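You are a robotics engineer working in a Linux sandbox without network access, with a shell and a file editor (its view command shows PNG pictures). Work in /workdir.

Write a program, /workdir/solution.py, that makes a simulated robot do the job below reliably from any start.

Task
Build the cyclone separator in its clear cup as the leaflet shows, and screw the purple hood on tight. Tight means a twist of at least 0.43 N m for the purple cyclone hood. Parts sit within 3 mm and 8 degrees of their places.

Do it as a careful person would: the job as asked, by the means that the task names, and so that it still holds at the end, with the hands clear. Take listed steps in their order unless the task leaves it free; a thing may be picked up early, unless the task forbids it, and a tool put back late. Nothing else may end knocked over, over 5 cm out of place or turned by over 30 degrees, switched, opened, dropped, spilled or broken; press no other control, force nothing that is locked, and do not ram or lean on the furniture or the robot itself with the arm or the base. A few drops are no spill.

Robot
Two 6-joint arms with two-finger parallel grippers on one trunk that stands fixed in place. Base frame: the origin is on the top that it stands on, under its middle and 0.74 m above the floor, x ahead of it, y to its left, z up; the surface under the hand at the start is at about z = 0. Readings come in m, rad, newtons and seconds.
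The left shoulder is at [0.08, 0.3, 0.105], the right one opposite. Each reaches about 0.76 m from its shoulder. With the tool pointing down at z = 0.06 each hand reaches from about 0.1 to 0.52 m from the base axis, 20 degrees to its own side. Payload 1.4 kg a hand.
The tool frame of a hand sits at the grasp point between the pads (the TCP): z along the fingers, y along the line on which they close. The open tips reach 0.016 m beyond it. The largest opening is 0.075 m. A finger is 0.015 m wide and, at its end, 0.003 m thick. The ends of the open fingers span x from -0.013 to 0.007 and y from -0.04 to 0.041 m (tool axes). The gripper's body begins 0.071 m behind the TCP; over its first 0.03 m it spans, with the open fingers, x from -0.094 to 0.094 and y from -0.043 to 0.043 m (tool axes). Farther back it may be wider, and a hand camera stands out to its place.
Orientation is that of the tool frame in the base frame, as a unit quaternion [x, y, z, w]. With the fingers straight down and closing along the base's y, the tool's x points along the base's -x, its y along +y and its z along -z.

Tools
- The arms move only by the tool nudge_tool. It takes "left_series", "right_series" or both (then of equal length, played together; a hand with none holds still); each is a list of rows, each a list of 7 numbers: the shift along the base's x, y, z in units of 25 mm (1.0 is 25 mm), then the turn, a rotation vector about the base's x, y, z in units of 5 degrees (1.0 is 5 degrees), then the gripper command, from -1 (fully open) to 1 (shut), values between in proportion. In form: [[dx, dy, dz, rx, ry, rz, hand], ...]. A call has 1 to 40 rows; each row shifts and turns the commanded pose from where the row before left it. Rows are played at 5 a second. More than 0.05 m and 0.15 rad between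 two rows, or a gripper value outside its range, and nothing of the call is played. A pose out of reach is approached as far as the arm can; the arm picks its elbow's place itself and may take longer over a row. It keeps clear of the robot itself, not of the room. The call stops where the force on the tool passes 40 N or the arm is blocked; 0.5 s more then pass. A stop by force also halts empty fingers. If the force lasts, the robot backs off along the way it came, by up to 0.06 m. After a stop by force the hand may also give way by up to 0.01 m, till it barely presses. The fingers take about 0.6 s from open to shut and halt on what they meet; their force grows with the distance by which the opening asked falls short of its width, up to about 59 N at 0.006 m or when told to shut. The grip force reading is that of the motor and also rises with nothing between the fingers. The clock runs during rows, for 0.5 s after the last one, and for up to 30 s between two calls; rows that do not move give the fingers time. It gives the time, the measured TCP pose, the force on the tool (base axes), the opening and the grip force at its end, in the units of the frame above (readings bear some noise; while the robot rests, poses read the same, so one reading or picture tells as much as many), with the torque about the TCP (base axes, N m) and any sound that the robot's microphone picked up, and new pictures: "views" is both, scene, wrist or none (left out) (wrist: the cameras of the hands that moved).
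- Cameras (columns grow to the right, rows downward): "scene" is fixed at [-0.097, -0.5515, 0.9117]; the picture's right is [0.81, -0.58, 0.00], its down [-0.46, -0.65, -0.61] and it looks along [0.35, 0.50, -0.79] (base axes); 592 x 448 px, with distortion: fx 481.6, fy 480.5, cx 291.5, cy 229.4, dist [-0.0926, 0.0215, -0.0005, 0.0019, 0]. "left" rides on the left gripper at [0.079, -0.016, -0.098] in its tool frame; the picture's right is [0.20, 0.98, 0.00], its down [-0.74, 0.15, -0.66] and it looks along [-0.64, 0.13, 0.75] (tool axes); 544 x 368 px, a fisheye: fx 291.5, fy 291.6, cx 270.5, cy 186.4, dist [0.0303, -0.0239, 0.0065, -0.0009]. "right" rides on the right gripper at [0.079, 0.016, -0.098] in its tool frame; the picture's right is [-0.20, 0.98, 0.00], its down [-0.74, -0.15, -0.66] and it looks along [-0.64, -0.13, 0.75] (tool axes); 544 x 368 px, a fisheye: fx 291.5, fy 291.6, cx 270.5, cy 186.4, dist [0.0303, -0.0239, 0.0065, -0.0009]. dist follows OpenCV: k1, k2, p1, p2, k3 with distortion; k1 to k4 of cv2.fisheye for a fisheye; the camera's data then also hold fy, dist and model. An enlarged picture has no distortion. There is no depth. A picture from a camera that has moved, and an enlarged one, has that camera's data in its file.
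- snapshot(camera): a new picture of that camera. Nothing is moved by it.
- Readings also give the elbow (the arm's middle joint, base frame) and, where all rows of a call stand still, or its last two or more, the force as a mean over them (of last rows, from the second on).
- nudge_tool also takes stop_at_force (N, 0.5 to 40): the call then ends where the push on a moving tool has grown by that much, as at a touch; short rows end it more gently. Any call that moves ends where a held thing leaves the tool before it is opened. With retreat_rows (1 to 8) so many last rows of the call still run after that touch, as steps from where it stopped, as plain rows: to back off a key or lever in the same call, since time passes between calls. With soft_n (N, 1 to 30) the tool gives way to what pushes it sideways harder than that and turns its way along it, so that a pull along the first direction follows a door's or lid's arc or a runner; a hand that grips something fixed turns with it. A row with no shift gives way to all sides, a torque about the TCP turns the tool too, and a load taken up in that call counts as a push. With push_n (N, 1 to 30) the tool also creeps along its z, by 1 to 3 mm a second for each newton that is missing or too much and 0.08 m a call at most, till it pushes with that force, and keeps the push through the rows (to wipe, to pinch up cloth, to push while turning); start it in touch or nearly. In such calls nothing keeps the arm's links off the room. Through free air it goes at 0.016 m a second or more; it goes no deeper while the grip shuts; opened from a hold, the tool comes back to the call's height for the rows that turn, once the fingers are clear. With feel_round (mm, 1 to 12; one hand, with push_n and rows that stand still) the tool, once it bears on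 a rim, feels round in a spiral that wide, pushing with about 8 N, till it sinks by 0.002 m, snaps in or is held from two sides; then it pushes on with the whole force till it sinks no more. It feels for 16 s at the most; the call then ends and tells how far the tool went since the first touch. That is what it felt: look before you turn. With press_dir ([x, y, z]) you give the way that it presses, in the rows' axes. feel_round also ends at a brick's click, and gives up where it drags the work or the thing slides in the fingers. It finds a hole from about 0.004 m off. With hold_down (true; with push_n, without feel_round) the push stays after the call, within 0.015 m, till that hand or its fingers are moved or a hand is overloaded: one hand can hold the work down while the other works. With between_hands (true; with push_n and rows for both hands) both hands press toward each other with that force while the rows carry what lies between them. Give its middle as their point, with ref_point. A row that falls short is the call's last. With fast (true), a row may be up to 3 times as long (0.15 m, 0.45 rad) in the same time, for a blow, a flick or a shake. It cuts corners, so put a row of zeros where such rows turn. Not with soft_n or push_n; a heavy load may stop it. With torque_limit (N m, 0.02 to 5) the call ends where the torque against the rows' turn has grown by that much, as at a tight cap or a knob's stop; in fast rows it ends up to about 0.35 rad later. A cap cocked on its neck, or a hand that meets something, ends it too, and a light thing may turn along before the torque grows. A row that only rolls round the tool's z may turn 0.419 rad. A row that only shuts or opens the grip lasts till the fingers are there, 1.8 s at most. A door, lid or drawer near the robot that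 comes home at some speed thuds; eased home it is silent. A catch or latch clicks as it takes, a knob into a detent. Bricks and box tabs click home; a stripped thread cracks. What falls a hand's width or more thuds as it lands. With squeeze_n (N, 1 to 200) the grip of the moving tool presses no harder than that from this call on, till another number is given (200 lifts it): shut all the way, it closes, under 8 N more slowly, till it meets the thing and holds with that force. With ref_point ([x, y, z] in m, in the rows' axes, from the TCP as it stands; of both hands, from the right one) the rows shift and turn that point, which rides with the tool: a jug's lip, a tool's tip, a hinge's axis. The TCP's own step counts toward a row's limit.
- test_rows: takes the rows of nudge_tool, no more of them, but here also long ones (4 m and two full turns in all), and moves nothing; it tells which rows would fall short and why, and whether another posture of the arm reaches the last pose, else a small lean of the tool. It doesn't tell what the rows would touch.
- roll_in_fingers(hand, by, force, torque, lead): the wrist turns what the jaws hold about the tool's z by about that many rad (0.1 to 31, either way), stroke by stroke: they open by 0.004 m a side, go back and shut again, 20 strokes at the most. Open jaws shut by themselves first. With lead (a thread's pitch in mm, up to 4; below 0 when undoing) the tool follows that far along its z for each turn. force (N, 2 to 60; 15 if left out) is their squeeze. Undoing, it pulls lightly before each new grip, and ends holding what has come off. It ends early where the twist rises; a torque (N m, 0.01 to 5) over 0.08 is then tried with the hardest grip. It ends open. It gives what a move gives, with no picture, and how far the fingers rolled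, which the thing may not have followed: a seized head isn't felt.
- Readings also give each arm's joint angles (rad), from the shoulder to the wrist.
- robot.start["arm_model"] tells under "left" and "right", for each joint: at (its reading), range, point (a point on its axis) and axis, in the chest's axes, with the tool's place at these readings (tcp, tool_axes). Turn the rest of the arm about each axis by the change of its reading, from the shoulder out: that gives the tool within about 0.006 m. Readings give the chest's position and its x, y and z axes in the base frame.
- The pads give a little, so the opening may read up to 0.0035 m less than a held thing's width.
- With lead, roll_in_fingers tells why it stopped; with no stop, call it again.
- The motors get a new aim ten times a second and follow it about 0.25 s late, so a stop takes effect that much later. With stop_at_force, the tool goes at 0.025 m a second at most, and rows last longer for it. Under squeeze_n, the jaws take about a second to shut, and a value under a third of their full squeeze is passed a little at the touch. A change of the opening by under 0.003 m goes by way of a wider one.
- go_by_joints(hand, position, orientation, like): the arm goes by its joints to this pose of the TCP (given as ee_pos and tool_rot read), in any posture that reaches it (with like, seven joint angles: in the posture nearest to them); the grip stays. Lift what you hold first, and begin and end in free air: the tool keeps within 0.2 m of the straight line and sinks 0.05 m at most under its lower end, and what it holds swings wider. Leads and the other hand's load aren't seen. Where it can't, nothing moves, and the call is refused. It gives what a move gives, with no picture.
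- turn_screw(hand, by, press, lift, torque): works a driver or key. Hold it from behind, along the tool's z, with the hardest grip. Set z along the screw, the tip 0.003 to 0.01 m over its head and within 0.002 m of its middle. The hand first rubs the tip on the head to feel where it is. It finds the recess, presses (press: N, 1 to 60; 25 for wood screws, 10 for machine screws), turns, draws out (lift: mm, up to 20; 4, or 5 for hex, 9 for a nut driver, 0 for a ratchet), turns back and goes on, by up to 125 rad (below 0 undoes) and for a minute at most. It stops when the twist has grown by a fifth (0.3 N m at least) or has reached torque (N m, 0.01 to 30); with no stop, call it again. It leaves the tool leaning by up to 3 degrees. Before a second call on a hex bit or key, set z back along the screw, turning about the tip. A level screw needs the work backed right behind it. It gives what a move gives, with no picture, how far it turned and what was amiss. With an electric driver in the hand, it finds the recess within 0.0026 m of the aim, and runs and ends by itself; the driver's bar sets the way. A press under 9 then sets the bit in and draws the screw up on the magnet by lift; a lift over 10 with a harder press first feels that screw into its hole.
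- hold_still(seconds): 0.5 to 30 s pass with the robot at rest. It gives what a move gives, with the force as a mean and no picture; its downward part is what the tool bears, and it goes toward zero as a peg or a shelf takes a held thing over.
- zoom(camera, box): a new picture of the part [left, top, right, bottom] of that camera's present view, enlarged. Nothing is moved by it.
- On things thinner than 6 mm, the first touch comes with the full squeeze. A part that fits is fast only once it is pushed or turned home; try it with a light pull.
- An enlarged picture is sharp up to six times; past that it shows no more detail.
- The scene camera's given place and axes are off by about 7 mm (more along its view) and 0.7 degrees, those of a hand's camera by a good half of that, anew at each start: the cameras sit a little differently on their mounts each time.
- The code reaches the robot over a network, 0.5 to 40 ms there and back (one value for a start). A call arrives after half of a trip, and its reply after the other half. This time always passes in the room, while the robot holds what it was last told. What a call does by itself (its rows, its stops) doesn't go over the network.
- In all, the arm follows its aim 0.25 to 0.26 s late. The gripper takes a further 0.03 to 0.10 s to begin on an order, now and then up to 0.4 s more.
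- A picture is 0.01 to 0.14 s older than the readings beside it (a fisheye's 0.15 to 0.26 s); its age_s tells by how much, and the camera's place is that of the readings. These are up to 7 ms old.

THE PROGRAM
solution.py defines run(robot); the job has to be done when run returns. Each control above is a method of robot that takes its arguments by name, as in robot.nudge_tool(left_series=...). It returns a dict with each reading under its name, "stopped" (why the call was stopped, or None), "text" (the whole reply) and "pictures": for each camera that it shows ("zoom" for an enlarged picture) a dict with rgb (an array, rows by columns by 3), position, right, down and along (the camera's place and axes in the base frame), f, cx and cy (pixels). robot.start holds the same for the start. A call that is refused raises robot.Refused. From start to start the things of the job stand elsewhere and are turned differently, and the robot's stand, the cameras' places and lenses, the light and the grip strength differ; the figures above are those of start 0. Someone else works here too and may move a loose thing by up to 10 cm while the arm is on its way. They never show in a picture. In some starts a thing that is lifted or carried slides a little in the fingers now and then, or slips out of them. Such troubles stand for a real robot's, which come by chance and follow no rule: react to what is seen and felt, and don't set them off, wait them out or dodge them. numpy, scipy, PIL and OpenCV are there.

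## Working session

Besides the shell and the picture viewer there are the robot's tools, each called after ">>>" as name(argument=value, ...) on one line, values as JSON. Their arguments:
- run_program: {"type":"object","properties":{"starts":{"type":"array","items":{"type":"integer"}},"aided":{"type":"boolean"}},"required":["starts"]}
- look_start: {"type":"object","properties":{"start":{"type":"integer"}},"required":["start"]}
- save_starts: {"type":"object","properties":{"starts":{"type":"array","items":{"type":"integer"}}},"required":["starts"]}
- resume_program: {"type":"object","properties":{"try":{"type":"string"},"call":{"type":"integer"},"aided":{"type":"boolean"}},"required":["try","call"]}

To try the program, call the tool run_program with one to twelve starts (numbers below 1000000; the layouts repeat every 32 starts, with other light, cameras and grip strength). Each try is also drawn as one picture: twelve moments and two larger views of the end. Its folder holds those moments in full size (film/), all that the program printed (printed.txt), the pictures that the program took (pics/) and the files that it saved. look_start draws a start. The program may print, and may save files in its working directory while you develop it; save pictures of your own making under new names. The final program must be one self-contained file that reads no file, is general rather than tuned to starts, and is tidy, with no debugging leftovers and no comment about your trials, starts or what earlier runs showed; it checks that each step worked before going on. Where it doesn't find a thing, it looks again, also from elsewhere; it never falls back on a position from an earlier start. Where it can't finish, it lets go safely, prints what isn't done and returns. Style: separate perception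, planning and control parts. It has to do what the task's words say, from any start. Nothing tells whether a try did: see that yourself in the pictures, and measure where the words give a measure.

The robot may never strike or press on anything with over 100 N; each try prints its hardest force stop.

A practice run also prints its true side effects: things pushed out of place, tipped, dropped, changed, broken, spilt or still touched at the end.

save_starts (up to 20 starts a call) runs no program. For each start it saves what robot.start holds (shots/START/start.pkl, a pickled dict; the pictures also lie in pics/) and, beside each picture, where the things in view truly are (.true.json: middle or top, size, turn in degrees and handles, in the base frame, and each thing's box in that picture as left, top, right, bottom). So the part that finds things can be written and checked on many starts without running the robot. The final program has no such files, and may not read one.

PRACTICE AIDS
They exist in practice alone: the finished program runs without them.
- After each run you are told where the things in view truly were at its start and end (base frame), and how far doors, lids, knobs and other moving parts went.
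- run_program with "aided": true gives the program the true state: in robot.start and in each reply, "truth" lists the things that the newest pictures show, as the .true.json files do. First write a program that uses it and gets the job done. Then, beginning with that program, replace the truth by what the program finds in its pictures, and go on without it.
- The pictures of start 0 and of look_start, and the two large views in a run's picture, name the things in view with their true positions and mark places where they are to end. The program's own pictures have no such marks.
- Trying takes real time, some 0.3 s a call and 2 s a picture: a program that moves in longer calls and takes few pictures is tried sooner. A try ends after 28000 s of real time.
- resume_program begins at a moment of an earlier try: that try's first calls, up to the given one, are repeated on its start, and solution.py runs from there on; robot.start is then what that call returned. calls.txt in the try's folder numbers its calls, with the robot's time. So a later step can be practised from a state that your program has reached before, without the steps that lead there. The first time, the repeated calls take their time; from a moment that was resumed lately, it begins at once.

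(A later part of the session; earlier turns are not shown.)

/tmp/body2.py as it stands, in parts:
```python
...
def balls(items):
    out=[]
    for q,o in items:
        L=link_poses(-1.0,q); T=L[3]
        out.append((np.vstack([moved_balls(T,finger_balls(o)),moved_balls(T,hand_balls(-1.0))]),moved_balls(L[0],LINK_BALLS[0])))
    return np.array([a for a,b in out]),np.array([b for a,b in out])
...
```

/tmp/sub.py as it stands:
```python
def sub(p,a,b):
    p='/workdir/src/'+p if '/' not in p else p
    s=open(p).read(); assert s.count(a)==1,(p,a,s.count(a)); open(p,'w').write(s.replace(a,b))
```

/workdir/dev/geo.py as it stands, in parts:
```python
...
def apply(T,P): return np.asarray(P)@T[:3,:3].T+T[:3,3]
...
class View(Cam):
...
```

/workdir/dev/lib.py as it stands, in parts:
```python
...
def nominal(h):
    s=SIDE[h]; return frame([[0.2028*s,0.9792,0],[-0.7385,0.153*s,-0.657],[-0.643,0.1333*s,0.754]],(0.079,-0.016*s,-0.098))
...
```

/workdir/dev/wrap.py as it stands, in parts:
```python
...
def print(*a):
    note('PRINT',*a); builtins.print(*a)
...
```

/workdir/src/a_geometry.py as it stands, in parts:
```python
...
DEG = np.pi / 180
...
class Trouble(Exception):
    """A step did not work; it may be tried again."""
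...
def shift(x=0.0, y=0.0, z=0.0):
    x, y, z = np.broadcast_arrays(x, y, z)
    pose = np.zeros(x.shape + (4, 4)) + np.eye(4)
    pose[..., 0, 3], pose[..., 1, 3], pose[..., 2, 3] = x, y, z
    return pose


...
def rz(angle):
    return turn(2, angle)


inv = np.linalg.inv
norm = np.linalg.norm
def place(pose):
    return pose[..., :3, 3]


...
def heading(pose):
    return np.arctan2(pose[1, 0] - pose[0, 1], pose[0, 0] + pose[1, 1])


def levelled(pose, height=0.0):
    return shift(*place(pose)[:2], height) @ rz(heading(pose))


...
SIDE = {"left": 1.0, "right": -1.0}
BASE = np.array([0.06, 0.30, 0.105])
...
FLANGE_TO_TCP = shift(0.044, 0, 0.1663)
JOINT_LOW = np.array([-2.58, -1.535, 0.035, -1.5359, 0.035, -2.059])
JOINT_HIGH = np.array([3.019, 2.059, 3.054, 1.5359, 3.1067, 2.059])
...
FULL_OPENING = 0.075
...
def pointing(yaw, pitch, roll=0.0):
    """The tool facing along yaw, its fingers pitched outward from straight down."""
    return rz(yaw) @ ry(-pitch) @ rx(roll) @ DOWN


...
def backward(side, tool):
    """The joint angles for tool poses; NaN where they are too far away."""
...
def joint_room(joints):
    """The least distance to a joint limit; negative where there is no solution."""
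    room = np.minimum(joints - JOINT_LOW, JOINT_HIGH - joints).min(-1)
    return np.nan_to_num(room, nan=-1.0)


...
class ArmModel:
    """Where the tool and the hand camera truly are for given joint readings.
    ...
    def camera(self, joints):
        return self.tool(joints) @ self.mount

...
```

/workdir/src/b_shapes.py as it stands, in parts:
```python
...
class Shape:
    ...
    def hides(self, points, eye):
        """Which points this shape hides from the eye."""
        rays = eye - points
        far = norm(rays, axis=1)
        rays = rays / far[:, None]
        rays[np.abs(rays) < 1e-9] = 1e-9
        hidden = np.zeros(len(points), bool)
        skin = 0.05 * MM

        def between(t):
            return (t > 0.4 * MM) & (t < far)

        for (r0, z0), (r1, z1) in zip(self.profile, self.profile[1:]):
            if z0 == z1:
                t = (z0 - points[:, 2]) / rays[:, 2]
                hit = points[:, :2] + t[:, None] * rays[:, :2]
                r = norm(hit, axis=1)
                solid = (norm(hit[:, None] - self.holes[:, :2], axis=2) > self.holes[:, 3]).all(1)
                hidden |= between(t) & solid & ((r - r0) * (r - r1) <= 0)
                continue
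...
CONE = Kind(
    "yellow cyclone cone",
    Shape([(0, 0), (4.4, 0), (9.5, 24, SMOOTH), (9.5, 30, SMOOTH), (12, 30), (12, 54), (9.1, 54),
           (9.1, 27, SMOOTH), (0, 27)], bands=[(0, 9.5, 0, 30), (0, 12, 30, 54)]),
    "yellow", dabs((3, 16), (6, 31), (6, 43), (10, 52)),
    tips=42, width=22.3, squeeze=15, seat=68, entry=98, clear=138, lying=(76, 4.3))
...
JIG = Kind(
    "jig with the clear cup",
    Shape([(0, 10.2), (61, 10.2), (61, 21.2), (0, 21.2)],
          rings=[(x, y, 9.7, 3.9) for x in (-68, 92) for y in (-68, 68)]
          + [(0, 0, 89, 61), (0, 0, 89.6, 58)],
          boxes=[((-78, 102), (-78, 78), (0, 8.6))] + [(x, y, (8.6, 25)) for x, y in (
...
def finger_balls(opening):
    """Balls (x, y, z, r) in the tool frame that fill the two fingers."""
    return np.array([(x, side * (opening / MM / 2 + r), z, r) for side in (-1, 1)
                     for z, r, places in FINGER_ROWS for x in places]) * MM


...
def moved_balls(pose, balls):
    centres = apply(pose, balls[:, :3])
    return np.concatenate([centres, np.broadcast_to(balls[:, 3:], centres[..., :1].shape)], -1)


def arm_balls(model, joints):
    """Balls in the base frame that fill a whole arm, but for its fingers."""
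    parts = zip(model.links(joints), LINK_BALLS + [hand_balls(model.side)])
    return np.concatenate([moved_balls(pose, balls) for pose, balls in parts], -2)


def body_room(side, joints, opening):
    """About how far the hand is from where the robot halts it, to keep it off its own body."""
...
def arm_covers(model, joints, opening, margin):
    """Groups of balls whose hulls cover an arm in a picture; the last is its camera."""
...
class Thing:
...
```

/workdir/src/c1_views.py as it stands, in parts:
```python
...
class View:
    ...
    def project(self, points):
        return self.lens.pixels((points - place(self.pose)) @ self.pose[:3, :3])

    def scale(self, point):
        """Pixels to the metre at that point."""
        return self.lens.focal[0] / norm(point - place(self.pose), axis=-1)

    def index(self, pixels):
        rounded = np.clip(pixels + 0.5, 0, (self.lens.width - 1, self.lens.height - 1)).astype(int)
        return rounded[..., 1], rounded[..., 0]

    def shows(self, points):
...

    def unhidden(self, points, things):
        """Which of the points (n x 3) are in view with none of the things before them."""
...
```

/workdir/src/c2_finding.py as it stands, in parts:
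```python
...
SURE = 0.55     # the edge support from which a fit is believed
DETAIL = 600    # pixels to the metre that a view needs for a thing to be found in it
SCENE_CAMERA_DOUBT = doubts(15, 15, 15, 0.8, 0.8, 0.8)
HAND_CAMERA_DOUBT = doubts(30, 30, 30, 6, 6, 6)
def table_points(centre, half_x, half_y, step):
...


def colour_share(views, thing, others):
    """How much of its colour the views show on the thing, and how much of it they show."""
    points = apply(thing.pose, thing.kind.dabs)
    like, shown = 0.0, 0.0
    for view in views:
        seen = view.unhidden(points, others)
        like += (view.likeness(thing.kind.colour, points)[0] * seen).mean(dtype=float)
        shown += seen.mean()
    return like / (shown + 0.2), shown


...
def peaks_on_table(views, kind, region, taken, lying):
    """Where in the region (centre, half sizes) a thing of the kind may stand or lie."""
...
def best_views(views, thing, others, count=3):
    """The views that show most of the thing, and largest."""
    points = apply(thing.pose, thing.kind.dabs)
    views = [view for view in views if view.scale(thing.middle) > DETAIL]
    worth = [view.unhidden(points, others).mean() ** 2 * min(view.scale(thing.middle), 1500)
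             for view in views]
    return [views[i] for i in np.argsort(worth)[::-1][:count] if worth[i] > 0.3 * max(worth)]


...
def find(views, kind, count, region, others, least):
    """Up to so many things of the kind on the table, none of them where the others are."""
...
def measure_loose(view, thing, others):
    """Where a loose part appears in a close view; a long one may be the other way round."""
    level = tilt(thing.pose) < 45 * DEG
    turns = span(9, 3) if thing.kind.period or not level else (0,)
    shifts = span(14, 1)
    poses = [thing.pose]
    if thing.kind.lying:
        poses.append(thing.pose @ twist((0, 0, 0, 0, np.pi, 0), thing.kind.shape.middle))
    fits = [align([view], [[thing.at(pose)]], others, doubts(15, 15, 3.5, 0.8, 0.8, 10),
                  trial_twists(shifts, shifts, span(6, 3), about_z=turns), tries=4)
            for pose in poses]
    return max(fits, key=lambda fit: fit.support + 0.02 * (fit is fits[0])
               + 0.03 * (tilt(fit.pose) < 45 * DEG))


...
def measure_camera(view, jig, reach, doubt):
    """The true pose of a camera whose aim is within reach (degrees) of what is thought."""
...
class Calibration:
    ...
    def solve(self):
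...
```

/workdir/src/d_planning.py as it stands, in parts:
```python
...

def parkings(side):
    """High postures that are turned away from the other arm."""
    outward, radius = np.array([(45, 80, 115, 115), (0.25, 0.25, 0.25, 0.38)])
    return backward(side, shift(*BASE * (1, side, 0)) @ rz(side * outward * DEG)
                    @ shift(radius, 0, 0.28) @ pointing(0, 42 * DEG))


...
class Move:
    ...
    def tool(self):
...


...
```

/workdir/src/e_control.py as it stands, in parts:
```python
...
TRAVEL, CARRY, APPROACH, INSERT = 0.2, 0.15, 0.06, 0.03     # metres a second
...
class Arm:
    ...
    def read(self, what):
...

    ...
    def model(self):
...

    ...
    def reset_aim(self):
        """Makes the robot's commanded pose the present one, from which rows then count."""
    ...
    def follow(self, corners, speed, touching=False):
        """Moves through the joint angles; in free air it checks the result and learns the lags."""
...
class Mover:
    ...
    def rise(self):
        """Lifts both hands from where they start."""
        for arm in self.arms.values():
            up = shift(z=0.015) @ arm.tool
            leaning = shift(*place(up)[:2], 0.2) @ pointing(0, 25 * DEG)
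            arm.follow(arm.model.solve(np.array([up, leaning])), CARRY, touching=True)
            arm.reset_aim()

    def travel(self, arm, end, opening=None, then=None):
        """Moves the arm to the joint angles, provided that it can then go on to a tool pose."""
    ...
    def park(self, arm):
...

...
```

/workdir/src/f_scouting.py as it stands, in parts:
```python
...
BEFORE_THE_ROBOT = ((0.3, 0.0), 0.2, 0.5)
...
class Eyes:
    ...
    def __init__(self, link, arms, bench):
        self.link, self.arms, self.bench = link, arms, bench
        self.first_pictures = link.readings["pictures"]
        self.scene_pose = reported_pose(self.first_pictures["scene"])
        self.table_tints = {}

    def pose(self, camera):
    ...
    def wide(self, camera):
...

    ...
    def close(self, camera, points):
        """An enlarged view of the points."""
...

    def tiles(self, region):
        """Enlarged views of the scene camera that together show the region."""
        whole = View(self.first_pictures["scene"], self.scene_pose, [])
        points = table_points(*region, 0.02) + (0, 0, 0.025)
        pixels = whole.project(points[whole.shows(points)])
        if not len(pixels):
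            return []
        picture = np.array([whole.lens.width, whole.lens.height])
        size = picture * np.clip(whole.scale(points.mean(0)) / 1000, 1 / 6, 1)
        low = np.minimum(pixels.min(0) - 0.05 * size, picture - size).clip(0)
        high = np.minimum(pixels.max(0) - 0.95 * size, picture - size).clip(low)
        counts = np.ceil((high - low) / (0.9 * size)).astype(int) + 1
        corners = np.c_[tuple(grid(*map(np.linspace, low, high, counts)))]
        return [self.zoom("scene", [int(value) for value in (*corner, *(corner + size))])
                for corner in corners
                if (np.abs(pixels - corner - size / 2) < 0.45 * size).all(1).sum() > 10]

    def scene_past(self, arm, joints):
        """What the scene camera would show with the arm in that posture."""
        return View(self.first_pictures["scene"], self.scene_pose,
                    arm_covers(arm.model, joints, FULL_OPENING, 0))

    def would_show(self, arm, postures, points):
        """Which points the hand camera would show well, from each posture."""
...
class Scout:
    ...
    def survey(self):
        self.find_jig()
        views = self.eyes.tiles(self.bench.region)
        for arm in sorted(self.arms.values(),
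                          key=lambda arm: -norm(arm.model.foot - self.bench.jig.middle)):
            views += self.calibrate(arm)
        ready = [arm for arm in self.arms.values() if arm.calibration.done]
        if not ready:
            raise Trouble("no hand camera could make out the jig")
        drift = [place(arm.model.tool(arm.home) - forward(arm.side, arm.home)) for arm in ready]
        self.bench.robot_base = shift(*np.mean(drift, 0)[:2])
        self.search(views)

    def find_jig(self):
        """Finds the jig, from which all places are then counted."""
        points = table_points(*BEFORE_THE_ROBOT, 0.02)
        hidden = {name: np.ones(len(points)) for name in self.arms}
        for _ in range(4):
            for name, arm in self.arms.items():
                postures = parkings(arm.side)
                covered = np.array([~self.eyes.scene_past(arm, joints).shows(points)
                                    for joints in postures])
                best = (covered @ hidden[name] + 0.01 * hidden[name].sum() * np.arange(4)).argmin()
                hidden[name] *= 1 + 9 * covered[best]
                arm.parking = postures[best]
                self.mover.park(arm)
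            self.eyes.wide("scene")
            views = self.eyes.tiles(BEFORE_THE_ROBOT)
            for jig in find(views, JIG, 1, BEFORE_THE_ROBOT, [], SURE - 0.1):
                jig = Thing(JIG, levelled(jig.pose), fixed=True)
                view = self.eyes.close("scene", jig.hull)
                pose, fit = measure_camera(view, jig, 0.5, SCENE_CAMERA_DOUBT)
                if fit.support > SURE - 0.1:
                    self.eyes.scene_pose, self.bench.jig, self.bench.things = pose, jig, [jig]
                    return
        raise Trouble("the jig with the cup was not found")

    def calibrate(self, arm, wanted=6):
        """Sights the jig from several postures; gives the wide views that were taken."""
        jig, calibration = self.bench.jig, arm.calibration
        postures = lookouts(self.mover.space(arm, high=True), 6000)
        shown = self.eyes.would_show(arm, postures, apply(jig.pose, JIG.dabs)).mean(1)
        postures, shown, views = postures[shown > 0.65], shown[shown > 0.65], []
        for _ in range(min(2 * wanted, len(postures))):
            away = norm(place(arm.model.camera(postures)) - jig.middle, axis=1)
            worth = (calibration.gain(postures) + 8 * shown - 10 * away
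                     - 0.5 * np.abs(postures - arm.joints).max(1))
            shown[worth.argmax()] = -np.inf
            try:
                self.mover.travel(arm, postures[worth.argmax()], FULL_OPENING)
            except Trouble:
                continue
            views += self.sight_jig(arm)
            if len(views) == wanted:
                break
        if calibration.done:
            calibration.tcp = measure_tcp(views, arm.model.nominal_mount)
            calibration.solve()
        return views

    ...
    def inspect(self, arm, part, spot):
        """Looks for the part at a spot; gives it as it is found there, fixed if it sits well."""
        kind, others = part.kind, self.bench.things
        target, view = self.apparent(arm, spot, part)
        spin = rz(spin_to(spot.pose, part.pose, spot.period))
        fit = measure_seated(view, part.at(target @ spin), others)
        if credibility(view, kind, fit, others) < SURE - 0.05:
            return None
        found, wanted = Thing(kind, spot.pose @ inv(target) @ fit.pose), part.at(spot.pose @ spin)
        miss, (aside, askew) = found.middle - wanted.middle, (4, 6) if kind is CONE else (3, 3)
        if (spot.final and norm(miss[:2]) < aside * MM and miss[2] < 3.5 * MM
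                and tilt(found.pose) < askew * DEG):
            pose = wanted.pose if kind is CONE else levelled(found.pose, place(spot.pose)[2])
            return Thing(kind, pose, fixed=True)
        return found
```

```bash
cd /workdir; sed -n 150,333p src/b_shapes.py
```

```text
    dabs: np.ndarray = None
    period: float = 0.0     # the turn after which it looks the same; 0 if round
    tips: float = 0.0       # height of the fingertips on it
    width: float = 0.0      # what the fingers read when they hold it
    slack: float = 3.5      # by how much that reading may differ
    aside: float = 0.0      # distance of a pinched wall from its axis
    squeeze: float = 200.0  # newtons
    seat: float = 0.0       # height of its foot when it is built in
    entry: float = 0.0      # height of its foot when it first has to fit closely
    clear: float = 0.0      # height of its foot for passing over the assembly
    floats: bool = False    # whether it stays where it is put, as its seat does not centre it
    lying: tuple = ()       # tilt (degrees) and height of its foot when on its side


TUBE = Kind(
    "grey dust tube",
    Shape([(20.1, 0, SMOOTH), (25.5, 0), (25.5, 43.2), (23, 43.2, SMOOTH), (23, 65.7),
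           (22, 67, SMOOTH), (20.1, 67), (20.1, 0, SMOOTH)], bands=[(0, 25.5, 0, 67)]),
    "grey", dabs((17, 14), (17, 32), (17, 52)),
    tips=49, width=47.5, slack=6, seat=14, entry=34, clear=104, lying=(90, 25.5))
SKIRT = Kind(
    "orange dust skirt",
    Shape([(50, 0), (50, 3), (27, 15.5), (27, 28), (23.6, 28), (23.6, 13), (50, 0, SMOOTH)],
          bands=[(0, 50, 0, 6), (0, 44, 6, 13), (0, 30, 13, 28)]),
    "orange", dabs((44, 6), (34, 12)),
    tips=18, width=52.7, seat=45, entry=89, clear=104)
SHROUD = Kind(
    "mesh shroud",
    Shape([(46, 0), (48.6, 0), (48.6, 24, SMOOTH), (55.2, 24), (57, 30, SMOOTH), (60.5, 30),
           (60.5, 32), (56, 32, SMOOTH), (56, 50), (54.4, 50), (53, 33.2, SMOOTH), (46, 33.2),
           (46, 0, SMOOTH)], bands=[(46, 49, 0, 24), (46, 60.5, 24, 33), (53, 56, 33, 50)]),
    "black", dabs((48, 14), (56, 30), (55, 42)),
    tips=37, width=3, slack=2.1, aside=54.5, seat=59, entry=89, clear=104)
DECK = Kind(
    "white cone deck",
    Shape([(0, 0), (52, 0), (52, 6), (7.9, 6), (7.9, 19.4), (0, 19.4)], holes=six(35, 10, 6),
          rings=six(35, 10, 0), bands=[(0, 52, 0, 6), (0, 8, 6, 20)]),
    "white", dabs((48, 6), (18, 6)),
    period=60 * DEG, tips=9, width=14.5, seat=92, entry=109, clear=124, floats=True)
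CONE = Kind(
    "yellow cyclone cone",
    Shape([(0, 0), (4.4, 0), (9.5, 24, SMOOTH), (9.5, 30, SMOOTH), (12, 30), (12, 54), (9.1, 54),
           (9.1, 27, SMOOTH), (0, 27)], bands=[(0, 9.5, 0, 30), (0, 12, 30, 54)]),
    "yellow", dabs((3, 16), (6, 31), (6, 43), (10, 52)),
    tips=42, width=22.3, squeeze=15, seat=68, entry=98, clear=138, lying=(76, 4.3))
DISC = Kind(
    "blue vortex disc",
    Shape([(0, 9), (50, 9), (50, 12.3), (10.9, 12.3), (10.9, 32.5), (8.4, 36), (0, 36)],
          holes=six(35.2, 3.9, 12.5), bands=[(0, 50, 0, 13), (0, 11, 13, 36)]),
    "blue", dabs((44, 13), (22, 13)),
    period=60 * DEG, tips=19, width=20.4, seat=113, entry=122, clear=138, floats=True)
CARTRIDGE = Kind(
    "small pleated cartridge",
    Shape([(11.5, 0, SMOOTH), (27, 0), (27, 3.7), (27, 26.6), (27, 30), (12.6, 30),
           (11.5, 29, SMOOTH), (11.5, 0, SMOOTH)], bands=[(0, 27, 0, 30)]),
    "charcoal", dabs((20, 8), (20, 26)),
    tips=12, width=52.9, seat=126, entry=149, clear=164, floats=True, lying=(90, 27))
HOOD = Kind(
    "purple cyclone hood",
    Shape([(0, 0), (65, 0), (65, 12.2), (65, 51, SMOOTH), (63, 55.3, SMOOTH), (34.2, 81.8, SMOOTH),
           (20.4, 81.8), (20.4, 106), (15.8, 106), (15.8, 81.8, SMOOTH), (0, 81.8)],
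          bands=[(0, 65, 0, 58), (0, 58, 58, 70), (0, 45, 70, 82), (0, 21, 82, 106)]),
    "purple", dabs((52, 25), (48, 55)),
    tips=85, width=40.1, seat=85.5, entry=109, clear=174)
BUILD_ORDER = [TUBE, SKIRT, SHROUD, DECK] + 6 * [CONE] + [DISC, CARTRIDGE, HOOD]
HOLE_CIRCLE = 35 * MM
THREAD_LEAD = 4.3 * MM / (2 * np.pi)

JIG = Kind(
    "jig with the clear cup",
    Shape([(0, 10.2), (61, 10.2), (61, 21.2), (0, 21.2)],
          rings=[(x, y, 9.7, 3.9) for x in (-68, 92) for y in (-68, 68)]
          + [(0, 0, 89, 61), (0, 0, 89.6, 58)],
          boxes=[((-78, 102), (-78, 78), (0, 8.6))] + [(x, y, (8.6, 25)) for x, y in (
              ((-73.5, -61.8), (-13.8, 13.8)), ((-13.8, 13.8), (61.8, 73.5)),
              ((-13.8, 13.8), (-73.5, -61.8)), ((61.5, 90), (9.8, 21.4)),
              ((61.5, 90), (-21.4, -9.8)))],
          bands=[(58, 61, 9, 89), (0, 58, 9, 21)],
          blocks=[((61, 93), (-9, 9), (9, 80)), ((93, 102), (-13, 13), (9, 25))]),
    "wood", np.c_[tuple(grid((-66, -45, 45, 66), (-66, -52, 52, 66), [9]))] * MM, period=2 * np.pi)
STAND_HOLES = [(x, y, 40, 10) for x in (-25, 25) for y in (-50, 0, 50)]
STAND = Kind("cone stand", Shape(rings=STAND_HOLES, boxes=[((-50, 50), (-75, 75), (0, 40))]),
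             "wood", dabs((42, 15), (42, 38), (8, 40)), period=np.pi)
MAST = Kind("camera mast", Shape(bands=[(0, 52, 0, 45), (0, 35, 45, 90), (0, 15, 90, 200)]))
MAST_COVERS = [np.array(balls) * MM for balls in (
    [(0, 0, 25, 52)], [(0, 0, 60, 28), (-160, 0, 540, 28)], [(-110, 0, 650, 95)])]
ARM_FOOT = Kind("foot of an arm", Shape(blocks=[((-38, 38), (-100, 100), (0, 20))],
                                        bands=[(0, 48, 0, 140)]))
LEAFLET_ZONE = Kind("zone of the leaflet, behind the jig", Shape(
    blocks=[((247 + z * 0.566, 460), (-212, 212), (z, z + 22)) for z in range(0, 265, 22)]))
NEIGHBOUR_ZONES = Kind("neighbouring workplaces, beside the jig", Shape(
    blocks=[(x, sorted((side * y, side * 1200)), (0, top)) for side in (-1, 1)
            for x, y, top in (((-200, 500), 465, 65), ((170, 500), 620, 280))]))

FINGER_ROWS = [(12.5, 2.5, (2, -6)), (6, 3, (1.5, -6, -14)), (-2, 3.5, (1, -10, -23)),
               (-13, 4.5, (0, -12, -24, -36)), (-28, 8, (-3, -22, -41, -60)),
               (-48, 13, (-10, -33, -56, -79))]
FINGER_EDGES = [((4.8, 40.8, 13.7), (4.3, 45.7, -12.3)), ((4.3, 45.7, -12.3), (3.2, 62.1, -48.9)),
                ((4.7, 37.7, 14.1), (-6.5, 37.1, 12.0)), ((-6.5, 37.1, 12.0), (-56.9, 41.4, -27.2))]
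OPEN_FINGERS = Kind("open fingers", Shape(
    lines=np.vstack([FINGER_EDGES, np.multiply(FINGER_EDGES, (1, -1, 1))]),
    blocks=[((-57, 5), (-62, 62), (-49, 15))]))
PAD = np.array([-2, 0, 10]) * MM


def finger_balls(opening):
    """Balls (x, y, z, r) in the tool frame that fill the two fingers."""
    return np.array([(x, side * (opening / MM / 2 + r), z, r) for side in (-1, 1)
                     for z, r, places in FINGER_ROWS for x in places]) * MM


def hand_balls(side):
    """Balls in the tool frame that fill the gripper's body (12) and its camera (3)."""
    rails = [(x, y, -76, 18) for x in (-12, -44, -78) for y in (-42, 0, 42)]
    motor = [(-44, 0, z, 36) for z in (-110, -140, -170)]
    camera = [(15, -8 * side, -120, 16), (50, -12 * side, -120, 16), (87, -18 * side, -107, 27)]
    return np.array(rails + motor + camera) * MM


def along_z(radius, start, end, x=0.0):
    return np.array([(x, 0, z, radius) for z in np.linspace(start, end, 7)]) * MM


LINK_BALLS = [along_z(40, 45, 264), along_z(42, 0, 252, -12),
              np.array([(0, 0, 0, 42), (0, 0, 40, 40), (0, 0, 74, 40), (-48, 0, 74, 36)]) * MM]


def moved_balls(pose, balls):
    centres = apply(pose, balls[:, :3])
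    return np.concatenate([centres, np.broadcast_to(balls[:, 3:], centres[..., :1].shape)], -1)


def arm_balls(model, joints):
    """Balls in the base frame that fill a whole arm, but for its fingers."""
    parts = zip(model.links(joints), LINK_BALLS + [hand_balls(model.side)])
    return np.concatenate([moved_balls(pose, balls) for pose, balls in parts], -2)


def body_room(side, joints, opening):
    """About how far the hand is from where the robot halts it, to keep it off its own body."""
    upper, *_, tool = link_poses(side, joints)
    balls = np.vstack([finger_balls(opening), hand_balls(side)[:12],
                       np.array([77, -19 * side, -128, 22]) * MM])
    guards = [(upper @ shift(z=0.128), (0, 0, 136), 45.5),      # boxes: half sizes and margin
              (shift(*BASE * (1, side, 0)), (17, 89, 42), 21.5),
              (shift(0.002), (0, 0, 62), 44.5),
              (shift(0.029) @ ry(-18.4 * DEG), (0, 0, 650), 18)]
    found = []
    for pose, half, margin in guards:
        beyond = np.abs(apply(inv(pose) @ tool, balls[:, :3])) - np.multiply(half, MM)
        found.append(outside(*np.moveaxis(beyond, -1, 0)) - balls[:, 3] - margin * MM)
    return np.min(found, (0, -1))


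def arm_covers(model, joints, opening, margin):
    """Groups of balls whose hulls cover an arm in a picture; the last is its camera."""
    *links, tool = model.links(joints)
    groups = [moved_balls(pose, balls) for pose, balls in zip(links, LINK_BALLS)]
    groups.append(moved_balls(model.base @ shift(*model.foot), along_z(48, 20, 100)))
    for finger in np.split(finger_balls(opening), 2):
        groups += [moved_balls(tool, part) for part in (finger[:12], finger[8:])]
    groups += np.split(moved_balls(tool, hand_balls(model.side)), [12])
    return [balls + (0, 0, 0, margin) for balls in groups]


@dataclass(eq=False)
class Thing:
    kind: Kind
    pose: np.ndarray
    fixed: bool = False

    @property
    def middle(self):
        return apply(self.pose, self.kind.shape.middle[None])[0]

    @property
    def hull(self):
        return apply(self.pose, self.kind.shape.hull)

    def distance(self, points):
        return self.kind.shape.distance(apply(inv(self.pose), points))

    def at(self, pose):
        return Thing(self.kind, pose, self.fixed)
```

```bash
cd /workdir; cat dev/bias5.py; cat dev/final.py; ls runs | tr '\n' ' '; df -h /workdir | tail -1
```

```text
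import glob,re,sys,numpy as np,pickle
def load(n):
    out=[]
    with open(n,'rb') as f:
        while True:
            try: out.append(pickle.load(f))
            except Exception: return out
ds=[d for r in sys.argv[1:] for d in sorted(glob.glob('runs/%03d_*'%int(r)))]
res={}
for d in ds:
    L=open(d+'/notes.txt').read().split('\n'); V=load(d+'/views.pkl')
    cup=next((t for v in V for t in v['truth'] if t['name'].endswith('cup')),None)
    if not cup: continue
    ax=(np.array(cup['centre'][:2])-(0.016,0))*1000; hand=None; fresh=False
    for i,l in enumerate(L):
        m=re.search(r'MOVE .* (left|right) cost',l)
        if m: hand=m.group(1)
        if '== lower' in l: fresh=True
        if '== inspect' in l and 'off' in l and fresh:
            fresh=False; k=re.search(r's (\w+) sup',L[i-1]).group(1); t=re.search(r'true\[(.*?)\]',l)
            if not t or k=='cone': continue
            p=np.array(t.group(1).split(),float)[:2]-ax
            if np.hypot(*p)>6: continue
            o=ax-(60,300 if hand=='left' else -300); o/=np.linalg.norm(o)
            off=np.array(re.search(r'off \[(.*?)\]',l).group(1).split(),float)[:2]
            res.setdefault(k,[]).append((p@o,np.cross(np.r_[o,0],np.r_[p,0])[2],np.hypot(*p),off@o,np.hypot(*off)))
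for k,r in res.items():
    r=np.array(r); print(k,len(r),'radial %.2f+-%.2f side %.2f+-%.2f |true| p90 %.1f max %.1f; measured radial %.2f, |m| p90 %.1f max %.1f >2: %d'%(r[:,0].mean(),r[:,0].std(),r[:,1].mean(),r[:,1].std(),np.percentile(r[:,2],90),r[:,2].max(),r[:,3].mean(),np.percentile(r[:,4],90),r[:,4].max(),(r[:,4]>2).sum()))
"""last true places of the built-in parts relative to the cup axis (mm)"""
import sys,glob,pickle,numpy as np
def load(n):
    out=[]
    with open(n,'rb') as f:
        while True:
            try: out.append(pickle.load(f))
            except Exception: return out
Z=dict(tube=48,skirt=59,shroud=84,deck=102,cone=95,disc=131,cartridge=141,hood=132)
for d in [d for n in sys.argv[1:] for d in sorted(glob.glob('/workdir/runs/%03d_start%s'%(int(n.split('.')[0]),n.split('.')[1] if '.' in n else '*')))]:
    V=load(d+'/views.pkl'); cup=next(t for v in V for t in v['truth'] if t['name'].endswith('cup')); ax=np.array(cup['centre'][:2])-(0.016,0)
    last={}; cones=[]
    for v in V:
        c=[t for t in v['truth'] if t['name'].endswith('cone') and np.hypot(*(np.array(t['centre'][:2])-ax))<0.05]
        if len(c)>=len(cones): cones=c
        for t in v['truth']: last[t['name'].split()[-1]]=t
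    s=d.split('/')[-1]
    for k in Z:
        if k in last and k!='cone':
            p=np.array(last[k]['centre'])*1000; e=np.r_[p[:2]-ax*1000,p[2]-Z[k]]
            s+=' %s(%s%s)'%(k[:4],','.join('%.0f'%x for x in e),' t%s'%last[k]['tilt'] if last[k]['tilt']>1 else '')
    s+=' cones r '+' '.join('%.0f'%(np.hypot(*(np.array(t['centre'][:2])-ax))*1000) for t in cones)
    print(s.replace('-0,','0,').replace('-0)','0)'))
002_start0 004_start0 005_start0 006_start0 007_start0 008_start0 009_start0 010_start0 011_start0 012_start0 013_start0 014_start0 015_start0 016_start0 017_start0 018_start0 019_start0 020_start0 021_start32 022_start32 023_start32 024_start32 025_start33 025_start34 025_start35 025_start36 026_start34 026_start37 026_start38 026_start39 026_start42 026_start45 027_start64 027_start65 027_start67 027_start72 027_start73 027_start75 027_start76 027_start78 028_start32 029_start100 029_start103 029_start104 029_start105 029_start107 029_start108 029_start110 029_start111 029_start96 029_start97 029_start98 029_start99 030_start128 030_start129 030_start130 030_start131 030_start132 030_start133 030_start134 030_start137 030_start138 030_start140 030_start141 030_start143 031_start0 031_start1 031_start2 031_start3 032_start160 032_start161 032_start162 032_start164 032_start166 032_start167 032_start168 032_start169 032_start172 032_start173 032_start174 032_start175 033_start16 033_start17 033_start18 033_start19 033_start20 033_start21 033_start22 033_start23 033_start24 033_start25 033_start26 033_start27 037_start16 037_start19 037_start20 037_start22 037_start23 037_start24 /dev/vda        252G   11G   71G  13% /
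```

```bash
cd /workdir; python3 dev/bias5.py 32 37; grep -h "measure_seated.* disc" runs/032_*/notes.txt runs/037_*/notes.txt -A1 | grep "== inspect" | sed 's/.*fixed/fixed/' | cut -c1-120; python3 dev/final.py 32 37 | sed 's/tube.*deck/deck/; s/cones.*//'
```

```text
tube 18 radial -0.31+-0.58 side 0.21+-0.69 |true| p90 1.1 max 1.4; measured radial -0.30, |m| p90 1.4 max 2.3 >2: 1
skirt 18 radial 0.42+-0.97 side 0.15+-0.65 |true| p90 1.4 max 2.2; measured radial 0.33, |m| p90 1.4 max 1.7 >2: 0
shroud 18 radial 0.05+-0.60 side 0.28+-0.54 |true| p90 1.0 max 1.4; measured radial 0.29, |m| p90 0.9 max 1.1 >2: 0
deck 18 radial 0.26+-0.90 side -0.30+-0.65 |true| p90 2.0 max 2.0; measured radial 0.42, |m| p90 1.6 max 2.1 >2: 1
disc 18 radial 0.38+-1.08 side -0.06+-0.69 |true| p90 1.7 max 3.0; measured radial 0.14, |m| p90 1.4 max 2.6 >2: 1
cartridge 19 radial 0.30+-1.12 side -0.06+-0.84 |true| p90 1.7 max 3.2; measured radial 0.33, |m| p90 2.1 max 3.4 >2: 2
hood 18 radial 0.00+-0.00 side 0.00+-0.00 |true| p90 0.0 max 0.0; measured radial -0.44, |m| p90 2.5 max 3.3 >2: 3
fixed True off [0.0 -1.3 0.0] err[0.0 -0.3 0.0] tilt 0.0/0 yaw 0.1 true[292 64 131]
fixed True off [0.5 -0.3 0.0] err[-0.5 -0.3 0.0] tilt 0.0/0 yaw -0.0 true[293 65 131]
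fixed True off [-0.4 -0.5 0.0] err[-0.4 0.5 0.0] tilt 0.0/0 yaw -0.2 true[292 -86 131]
fixed True off [0.1 0.8 0.0] err[-0.9 -0.2 0.0] tilt 0.0/0 yaw -0.2 true[293 -34 131]
fixed True off [0.3 0.2 0.0] err[0.3 0.2 0.0] tilt 0.0/0 yaw -0.2 true[292 -135 131]
fixed True off [-0.9 -0.4 0.0] err[0.1 -0.4 0.0] tilt 0.0/0 yaw 0.1 true[291 65 131]
fixed True off [-0.5 -0.6 0.0] err[0.5 0.4 0.0] tilt 0.0/0 yaw 0.5 true[291 14 131]
fixed True off [0.9 -0.4 0.0] err[0.9 -0.4 0.0] tilt 0.0/0 yaw 0.3 true[242 -85 131]
fixed True off [0.5 -0.2 0.0] err[0.5 -0.2 0.0] tilt 0.0/0 yaw -0.4 true[292 -235 131]
fixed True off [0.2 0.6 0.0] err[-0.8 -0.4 0.0] tilt 0.0/0 yaw -0.0 true[293 -334 131]
fixed True off [-0.0 -0.4 0.0] err[-1.0 0.6 0.0] tilt 0.0/0 yaw 0.1 true[293 64 131]
fixed True off [-0.0 -0.6 0.0] err[-0.0 0.4 0.0] tilt 0.0/0 yaw 0.2 true[292 -86 131]
fixed True off [2.6 -0.5 0.0] err[-0.4 -0.4 0.0] tilt 0.0/0 yaw -0.0 true[295 -335 131]
fixed True off [-0.2 0.6 0.0] err[-0.2 -0.4 0.0] tilt 0.0/0 yaw 0.4 true[292 -134 131]
fixed True off [0.5 0.4 0.0] err[0.5 1.4 0.0] tilt 0.0/0 yaw -0.3 true[292 14 131]
fixed True off [0.9 -0.9 0.0] err[-0.0 -0.9 0.0] tilt 0.0/0 yaw 0.2 true[293 -35 131]
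fixed True off [0.3 0.7 0.0] err[-0.7 -0.3 0.0] tilt 0.0/0 yaw -0.1 true[293 -234 131]
fixed True off [1.6 -0.0 0.0] err[-0.4 -1.0 0.0] tilt 0.0/0 yaw -0.4 true[294 -234 131]
032_start160 deck(0,-1,0) disc(1,0,0) cart(1,0,0) hood(0,0,6) 
032_start161 deck(0,2,0) disc(0,0,0) cart(0,0,0) hood(0,0,6) 
032_start162 deck(0,-1,0) disc(-1,-1,0) cart(-1,-2,0) hood(0,0,6) 
032_start164 deck(1,1,0) disc(0,1,0) cart(0,0,0) hood(0,0,6) 
032_start166 deck(-1,0,0) disc(0,0,0) cart(0,0,0) hood(0,0,6) 
032_start167 deck(0,0,0) disc(1,0,0) cart(1,0,0) hood(0,0,6) 
032_start168 deck(0,-1,0) disc(0,0,0) cart(-1,0,0) hood(0,0,6) 
032_start169 deck(0,0,0) disc(-1,0,0) cart(-1,1,0) hood(0,0,6) 
032_start172 deck(1,1,0) disc(0,1,0) cart(1,1,0) hood(0,0,6) 
032_start173 deck(1,1,0) disc(0,0,0) cart(0,0,0) hood(0,0,6) 
032_start174 deck(2,0,0) disc(1,-1,0) cart(1,-1,0) hood(0,0,6) 
032_start175 deck(1,1,0) disc(1,2,0) cart(1,1,0) hood(0,0,6) 
037_start16 deck(0,-1,0) disc(0,0,0) cart(-1,0,0) hood(0,0,6) 
037_start19 deck(0,1,0) disc(0,-1,0) cart(0,-1,0) hood(0,0,6) 
037_start20 deck(0,-1,0) disc(0,0,0) cart(0,0,0) hood(0,0,6) 
037_start22 deck(1,1,0) disc(2,1,0) cart(1,1,0) hood(0,0,6) 
037_start23 deck(0,2,0) disc(-1,1,0) cart(0,0,0) hood(0,0,6) 
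037_start24 deck(2,0,0) disc(1,1,0) cart(1,1,0) hood(0,0,6) 
```

```bash
cd /workdir; cat > /tmp/ed1.py <<'EOF'
exec(open('dev/sub.py').read())
sub('a_geometry.py',"JOINT_LOW = np.array([-2.58, -1.535, 0.035, -1.5359, 0.035, -2.059])",
"JOINT_LOW = np.array([-2.58, -1.535, 0.55, -1.5359, 0.035, -2.059])     # the elbow stays bent")
sub('b_shapes.py',"""    floats: bool = False    # whether it stays where it is put, as its seat does not centre it
""","""    floats: bool = False    # whether it stays where it is put, as its seat does not centre it
    leeway: tuple = (3, 3)  # how far off and askew (degrees) it may appear in its seat
""")
sub('b_shapes.py',"tips=42, width=22.3, squeeze=15, seat=68, entry=98, clear=138, lying=(76, 4.3))",
"tips=42, width=22.3, squeeze=15, seat=68, entry=98, clear=138, leeway=(4, 6), lying=(76, 4.3))")
sub('b_shapes.py',"period=60 * DEG, tips=19, width=20.4, seat=113, entry=122, clear=138, floats=True)",
"period=60 * DEG, tips=19, width=20.4, seat=113, entry=122, clear=138, floats=True,\n    leeway=(2.3, 3))")
sub('b_shapes.py',"tips=85, width=40.1, seat=85.5, entry=109, clear=174)","tips=85, width=40.1, seat=85.5, entry=109, clear=174, leeway=(5, 3))")
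sub('f_scouting.py',"miss, (aside, askew) = found.middle - wanted.middle, (4, 6) if kind is CONE else (3, 3)",
"miss, (aside, askew) = found.middle - wanted.middle, kind.leeway")
sub('c2_finding.py',"""    return max(fits, key=lambda fit: fit.support + 0.02 * (fit is fits[0])
""","""    return max(fits, key=lambda fit: fit.support + (0.12 if level else 0.02) * (fit is fits[0])
""")
sub('d_planning.py',"""def parkings(side):
    \"\"\"High postures that are turned away from the other arm.\"\"\"
    outward, radius = np.array([(45, 80, 115, 115), (0.25, 0.25, 0.25, 0.38)])
    return backward(side, shift(*BASE * (1, side, 0)) @ rz(side * outward * DEG)
                    @ shift(radius, 0, 0.28) @ pointing(0, 42 * DEG))
""","""def swung(side, outward, radius, height, pitch):
    \"\"\"Postures in which the whole arm is turned outward by so many degrees.\"\"\"
    return backward(side, shift(*BASE * (1, side, 0)) @ rz(side * np.multiply(outward, DEG))
                    @ shift(radius, 0, height) @ pointing(0, np.multiply(pitch, DEG)))


def parkings(side):
    \"\"\"Postures that are turned away from the other arm: two folded, two stretched out low.\"\"\"
    return np.vstack([swung(side, (45, 80), 0.25, 0.28, 42),
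                      swung(side, (90, 140), 0.55, 0.22, 70)])


def peeks(side):
    \"\"\"Postures for a look before the robot that are safe without knowing the bench.\"\"\"
    return swung(side, (-55, -20), 0.2, 0.21, 22)
""")
EOF
python3 /tmp/ed1.py; cat > /tmp/t1.py <<'EOF'
exec(open('/workdir/dev/lib.py').read())
for h in SIDE:
    M=ArmModel(SIDE[h],nominal(h))
    for q in [*parkings(SIDE[h]),*peeks(SIDE[h])]:
        b=np.vstack([arm_balls(M,q)[7:],moved_balls(M.tool(q),finger_balls(.075))])
        print(h,(q/DEG).round(),joint_room(q).round(2),'low %.3f'%(b[:,2]-b[:,3]).min(),'body %.3f'%body_room(SIDE[h],q,0.075),place(M.tool(q)),place(M.camera(q)),M.camera(q)[:3,2])
EOF
python3 /tmp/t1.py
```

```text
left [-45. -24.  93.  68.  90.   0.] 0.34 low 0.264 body 0.102 [0.236 0.476 0.277] [0.159 0.377 0.299] [ 0.599  0.788 -0.143]
left [-80. -24.  93.  68.  90.  -0.] 0.34 low 0.264 body 0.102 [0.103 0.545 0.277] [0.097 0.42  0.299] [ 0.039  0.989 -0.143]
left [-90.  15.  93.   2.  90.   0.] 1.01 low 0.143 body 0.239 [0.06  0.849 0.212] [0.076 0.729 0.174] [-0.133  0.936  0.325]
left [-140.   15.   93.    2.   90.   -0.] 0.14 low 0.143 body 0.239 [-0.36   0.653  0.212] [-0.258  0.588  0.174] [-0.803  0.5    0.325]
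left [ 55. -22. 103.  78.  90.  -0.] 0.18 low 0.194 body 0.064 [0.174 0.137 0.208] [0.098 0.218 0.271] [ 0.611 -0.64  -0.467]
left [ 20. -22. 103.  78.  90.  -0.] 0.18 low 0.194 body 0.064 [0.247 0.232 0.208] [0.138 0.254 0.271] [ 0.867 -0.174 -0.467]
right [-45. -24.  93.  68.  90.   0.] 0.34 low 0.264 body 0.102 [ 0.236 -0.476  0.277] [ 0.159 -0.377  0.299] [ 0.599 -0.788 -0.143]
right [-80. -24.  93.  68.  90.  -0.] 0.34 low 0.264 body 0.102 [ 0.103 -0.545  0.277] [ 0.097 -0.42   0.299] [ 0.039 -0.989 -0.143]
right [-90.  15.  93.   2.  90.   0.] 1.01 low 0.143 body 0.239 [ 0.06  -0.849  0.212] [ 0.076 -0.729  0.174] [-0.133 -0.936  0.325]
right [-140.   15.   93.    2.   90.   -0.] 0.14 low 0.143 body 0.239 [-0.36  -0.653  0.212] [-0.258 -0.588  0.174] [-0.803 -0.5    0.325]
right [ 55. -22. 103.  78.  90.  -0.] 0.18 low 0.194 body 0.064 [ 0.174 -0.137  0.208] [ 0.098 -0.218  0.271] [ 0.611  0.64  -0.467]
right [ 20. -22. 103.  78.  90.  -0.] 0.18 low 0.194 body 0.064 [ 0.247 -0.232  0.208] [ 0.138 -0.254  0.271] [ 0.867  0.174 -0.467]
```

```bash
cd /workdir; cat > /tmp/ed2.py <<'EOF'
exec(open('dev/sub.py').read())
s=open('src/f_scouting.py').read()
a=s.index('    def find_jig(self):'); b=s.index('    def calibrate(self')
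s=s[:a]+'''    def jig_from_above(self):
        """Finds the jig with the scene camera, whose pose is then counted from it."""
        points = table_points(*BEFORE_THE_ROBOT, 0.02)
        weights = np.ones(len(points))
        for needed in (0.8, 0.65, 0.5, 0.35):
            weights[self.clear_view(points, weights)] *= 10
            self.eyes.wide("scene")
            views = self.eyes.tiles(BEFORE_THE_ROBOT)
            for jig in find(views, JIG, 1, BEFORE_THE_ROBOT, [], SURE - 0.1):
                jig = Thing(JIG, levelled(jig.pose), fixed=True)
                view = self.eyes.close("scene", jig.hull)
                pose, fit = measure_camera(view, jig, 0.5, SCENE_CAMERA_DOUBT)
                if fit.support > SURE - 0.1 and view.shows(jig.dabs).mean() >= needed:
                    self.eyes.scene_pose = pose
                    return jig
                weights[norm(points - place(jig.pose), axis=1) < 0.13] *= 10
        return None

    def clear_view(self, points, weights):
        """Parks the arms where they hide least of the weighted points; which ones stay hidden."""
        hidden = np.zeros(len(points), bool)
        for arm in self.arms.values():
            postures = parkings(arm.side)
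            covered = np.array([~self.eyes.scene_past(arm, joints).shows(points)
                                & self.eyes.scene_past().shows(points) for joints in postures])
            best = (covered @ weights / weights.sum() + 0.02 * np.arange(len(postures))).argmin()
            arm.parking, hidden = postures[best], hidden | covered[best]
            self.mover.park(arm)
        return hidden

    def jig_from_the_hands(self):
        """Finds the jig with a hand camera; the scene camera, which cannot, is then left aside."""
        self.eyes.scene_helps = False
        for arm in self.arms.values():
            for posture in peeks(arm.side):
                self.mover.travel(arm, posture)
                view = self.eyes.wide(arm.name)
                spots = peaks_on_table([view], JIG, BEFORE_THE_ROBOT, [], False)
                for spot in itertools.islice(spots, 6):
                    pose, fit = measure_camera(view, Thing(JIG, shift(*spot)), 9, HAND_CAMERA_DOUBT)
                    if fit.support > SURE:
                        # The camera's place is known better than its aim.
                        there = (shift(*place(view.pose)) @ rz(heading(fit.motion))
                                 @ shift(*spot - place(pose)))
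                        return Thing(JIG, levelled(there), fixed=True)
        raise Trouble("the jig with the cup was not found")

'''+s[b:]
open('src/f_scouting.py','w').write(s)
sub('f_scouting.py',"""        self.find_jig()
        views =""","""        self.bench.jig = self.jig_from_above() or self.jig_from_the_hands()
        self.bench.things = [self.bench.jig]
        views =""")
sub('f_scouting.py',"""        self.table_tints = {}
""","""        self.table_tints, self.scene_helps = {}, True
""")
sub('f_scouting.py',"""        whole = View(self.first_pictures["scene"], self.scene_pose, [])
        points = table_points(*region, 0.02) + (0, 0, 0.025)
        pixels = whole.project(points[whole.shows(points)])
        if not len(pixels):
            return []
""","""        whole = self.scene_past([])
        points = table_points(*region, 0.02) + (0, 0, 0.025)
        pixels = whole.project(points[whole.shows(points)])
        if not len(pixels) or not self.scene_helps:
            return []
""")
sub('f_scouting.py','''    def scene_past(self, arm, joints):
        """What the scene camera would show with the arm in that posture."""
        return View(self.first_pictures["scene"], self.scene_pose,
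                    arm_covers(arm.model, joints, FULL_OPENING, 0))
''','''    def scene_past(self, covers):
        """What the scene camera would show past these groups of balls."""
        return View(self.first_pictures["scene"], self.scene_pose, covers)
''')
sub('f_scouting.py','''        hidden = np.zeros(len(points), bool)
        for arm in self.arms.values():
            postures = parkings(arm.side)
            covered = np.array([~self.eyes.scene_past(arm, joints).shows(points)
                                & self.eyes.scene_past().shows(points) for joints in postures])
''','''        in_view, hidden = self.eyes.scene_past([]).shows(points), np.zeros(len(points), bool)
        for arm in self.arms.values():
            postures = parkings(arm.side)
            covers = (arm_covers(arm.model, joints, FULL_OPENING, 0.008) for joints in postures)
            covered = in_view & ~np.array([self.eyes.scene_past(c).shows(points) for c in covers])
''')
sub('b_shapes.py','''    def distance(self, points):
        return self.kind.shape.distance(apply(inv(self.pose), points))
''','''    @property
    def dabs(self):
        return apply(self.pose, self.kind.dabs)

    def distance(self, points):
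        return self.kind.shape.distance(apply(inv(self.pose), points))
''')
sub('c2_finding.py','''    points = apply(thing.pose, thing.kind.dabs)
    like, shown = 0.0, 0.0
''','''    points, like, shown = thing.dabs, 0.0, 0.0
''')
sub('c2_finding.py','''    points = apply(thing.pose, thing.kind.dabs)
    views = [view for view in views if view.scale(thing.middle) > DETAIL]
    worth = [view.unhidden(points, others).mean() ** 2 * min(view.scale(thing.middle), 1500)
''','''    views = [view for view in views if view.scale(thing.middle) > DETAIL]
    worth = [view.unhidden(thing.dabs, others).mean() ** 2 * min(view.scale(thing.middle), 1500)
''')
sub('f_scouting.py',"self.eyes.would_show(arm, postures, apply(jig.pose, JIG.dabs)).mean(1)","self.eyes.would_show(arm, postures, jig.dabs).mean(1)")
sub('e_control.py','''        """Lifts both hands from where they start."""
        for arm in self.arms.values():
            up = shift(z=0.015) @ arm.tool
            leaning = shift(*place(up)[:2], 0.2) @ pointing(0, 25 * DEG)
            arm.follow(arm.model.solve(np.array([up, leaning])), CARRY, touching=True)
            arm.reset_aim()
''','''        """Lifts both hands from where they start, and parks them."""
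        for arm in self.arms.values():
            up = shift(z=0.015) @ arm.tool
            leaning = shift(*place(up)[:2], 0.2) @ pointing(0, 25 * DEG)
            arm.follow(arm.model.solve(np.array([up, leaning])), CARRY, touching=True)
            arm.reset_aim()
            self.park(arm)
''')
EOF
python3 /tmp/ed2.py; python3 dev/lint.py; cat dev/plantest.py | head -50
```

```text
unused: []
undefined: []
dups []
exec(open('/workdir/dev/lib.py').read())
def world(s):
    b=Bench(); b.things=truth_things(s); b.jig=[t for t in b.things if t.kind is JIG][0]
    b.things=[b.jig]+b.but(b.jig)
    if not b.loose(STAND): b.things.append(Thing(STAND,b.jig.pose@shift(-0.01,-0.195)))
    M={h:ArmModel(SIDE[h],nominal(h)) for h in SIDE}; park={h:parkings(SIDE[h])[1] for h in SIDE}
    spaces=lambda:{h:Space(M[h],b.obstacles,arm_balls(M[o],park[o])) for h,o in (('left','right'),('right','left'))}
    return b,M,park,spaces
def main(s):
    b,M,park,spaces=world(s); out='L%-2d %s'%(s,(place(b.jig.pose)[:2]*1000).round()); t0=time.time()
    for kind in BUILD_ORDER:
        if not b.loose(kind): out+=' %s:missing'%kind.name.split()[-1]; continue
        for _ in range(4):
            P=MovePlanner(spaces()); thing,seat=P.match(b.loose(kind),b.seats(kind)); m=P.first_move(thing,seat,b.stopovers(thing,thing.pose))
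            if m.cost==np.inf: out+=' %s:NONE'%kind.name.split()[-1][:4]; break
            if m.cost>3 or kind is CONE: out+=' %s%s%.0f'%('' if kind is CONE else kind.name.split()[-1][:4]+':',m.hand[0],m.cost)+('' if m.spot.final else '>')
            if m.spot.final: break
            thing.pose=m.spot.pose
        thing.pose,thing.fixed=seat.pose,True; b.things=b.but(thing)+[thing]
    h,g=screwing_stroke(spaces(),b.assembly[-1]); print(out,'screw',h,len(g),'%.0fs'%(time.time()-t0),flush=True)
if __name__=='__main__':
    for s in sys.argv[1:]: main(int(s))
```

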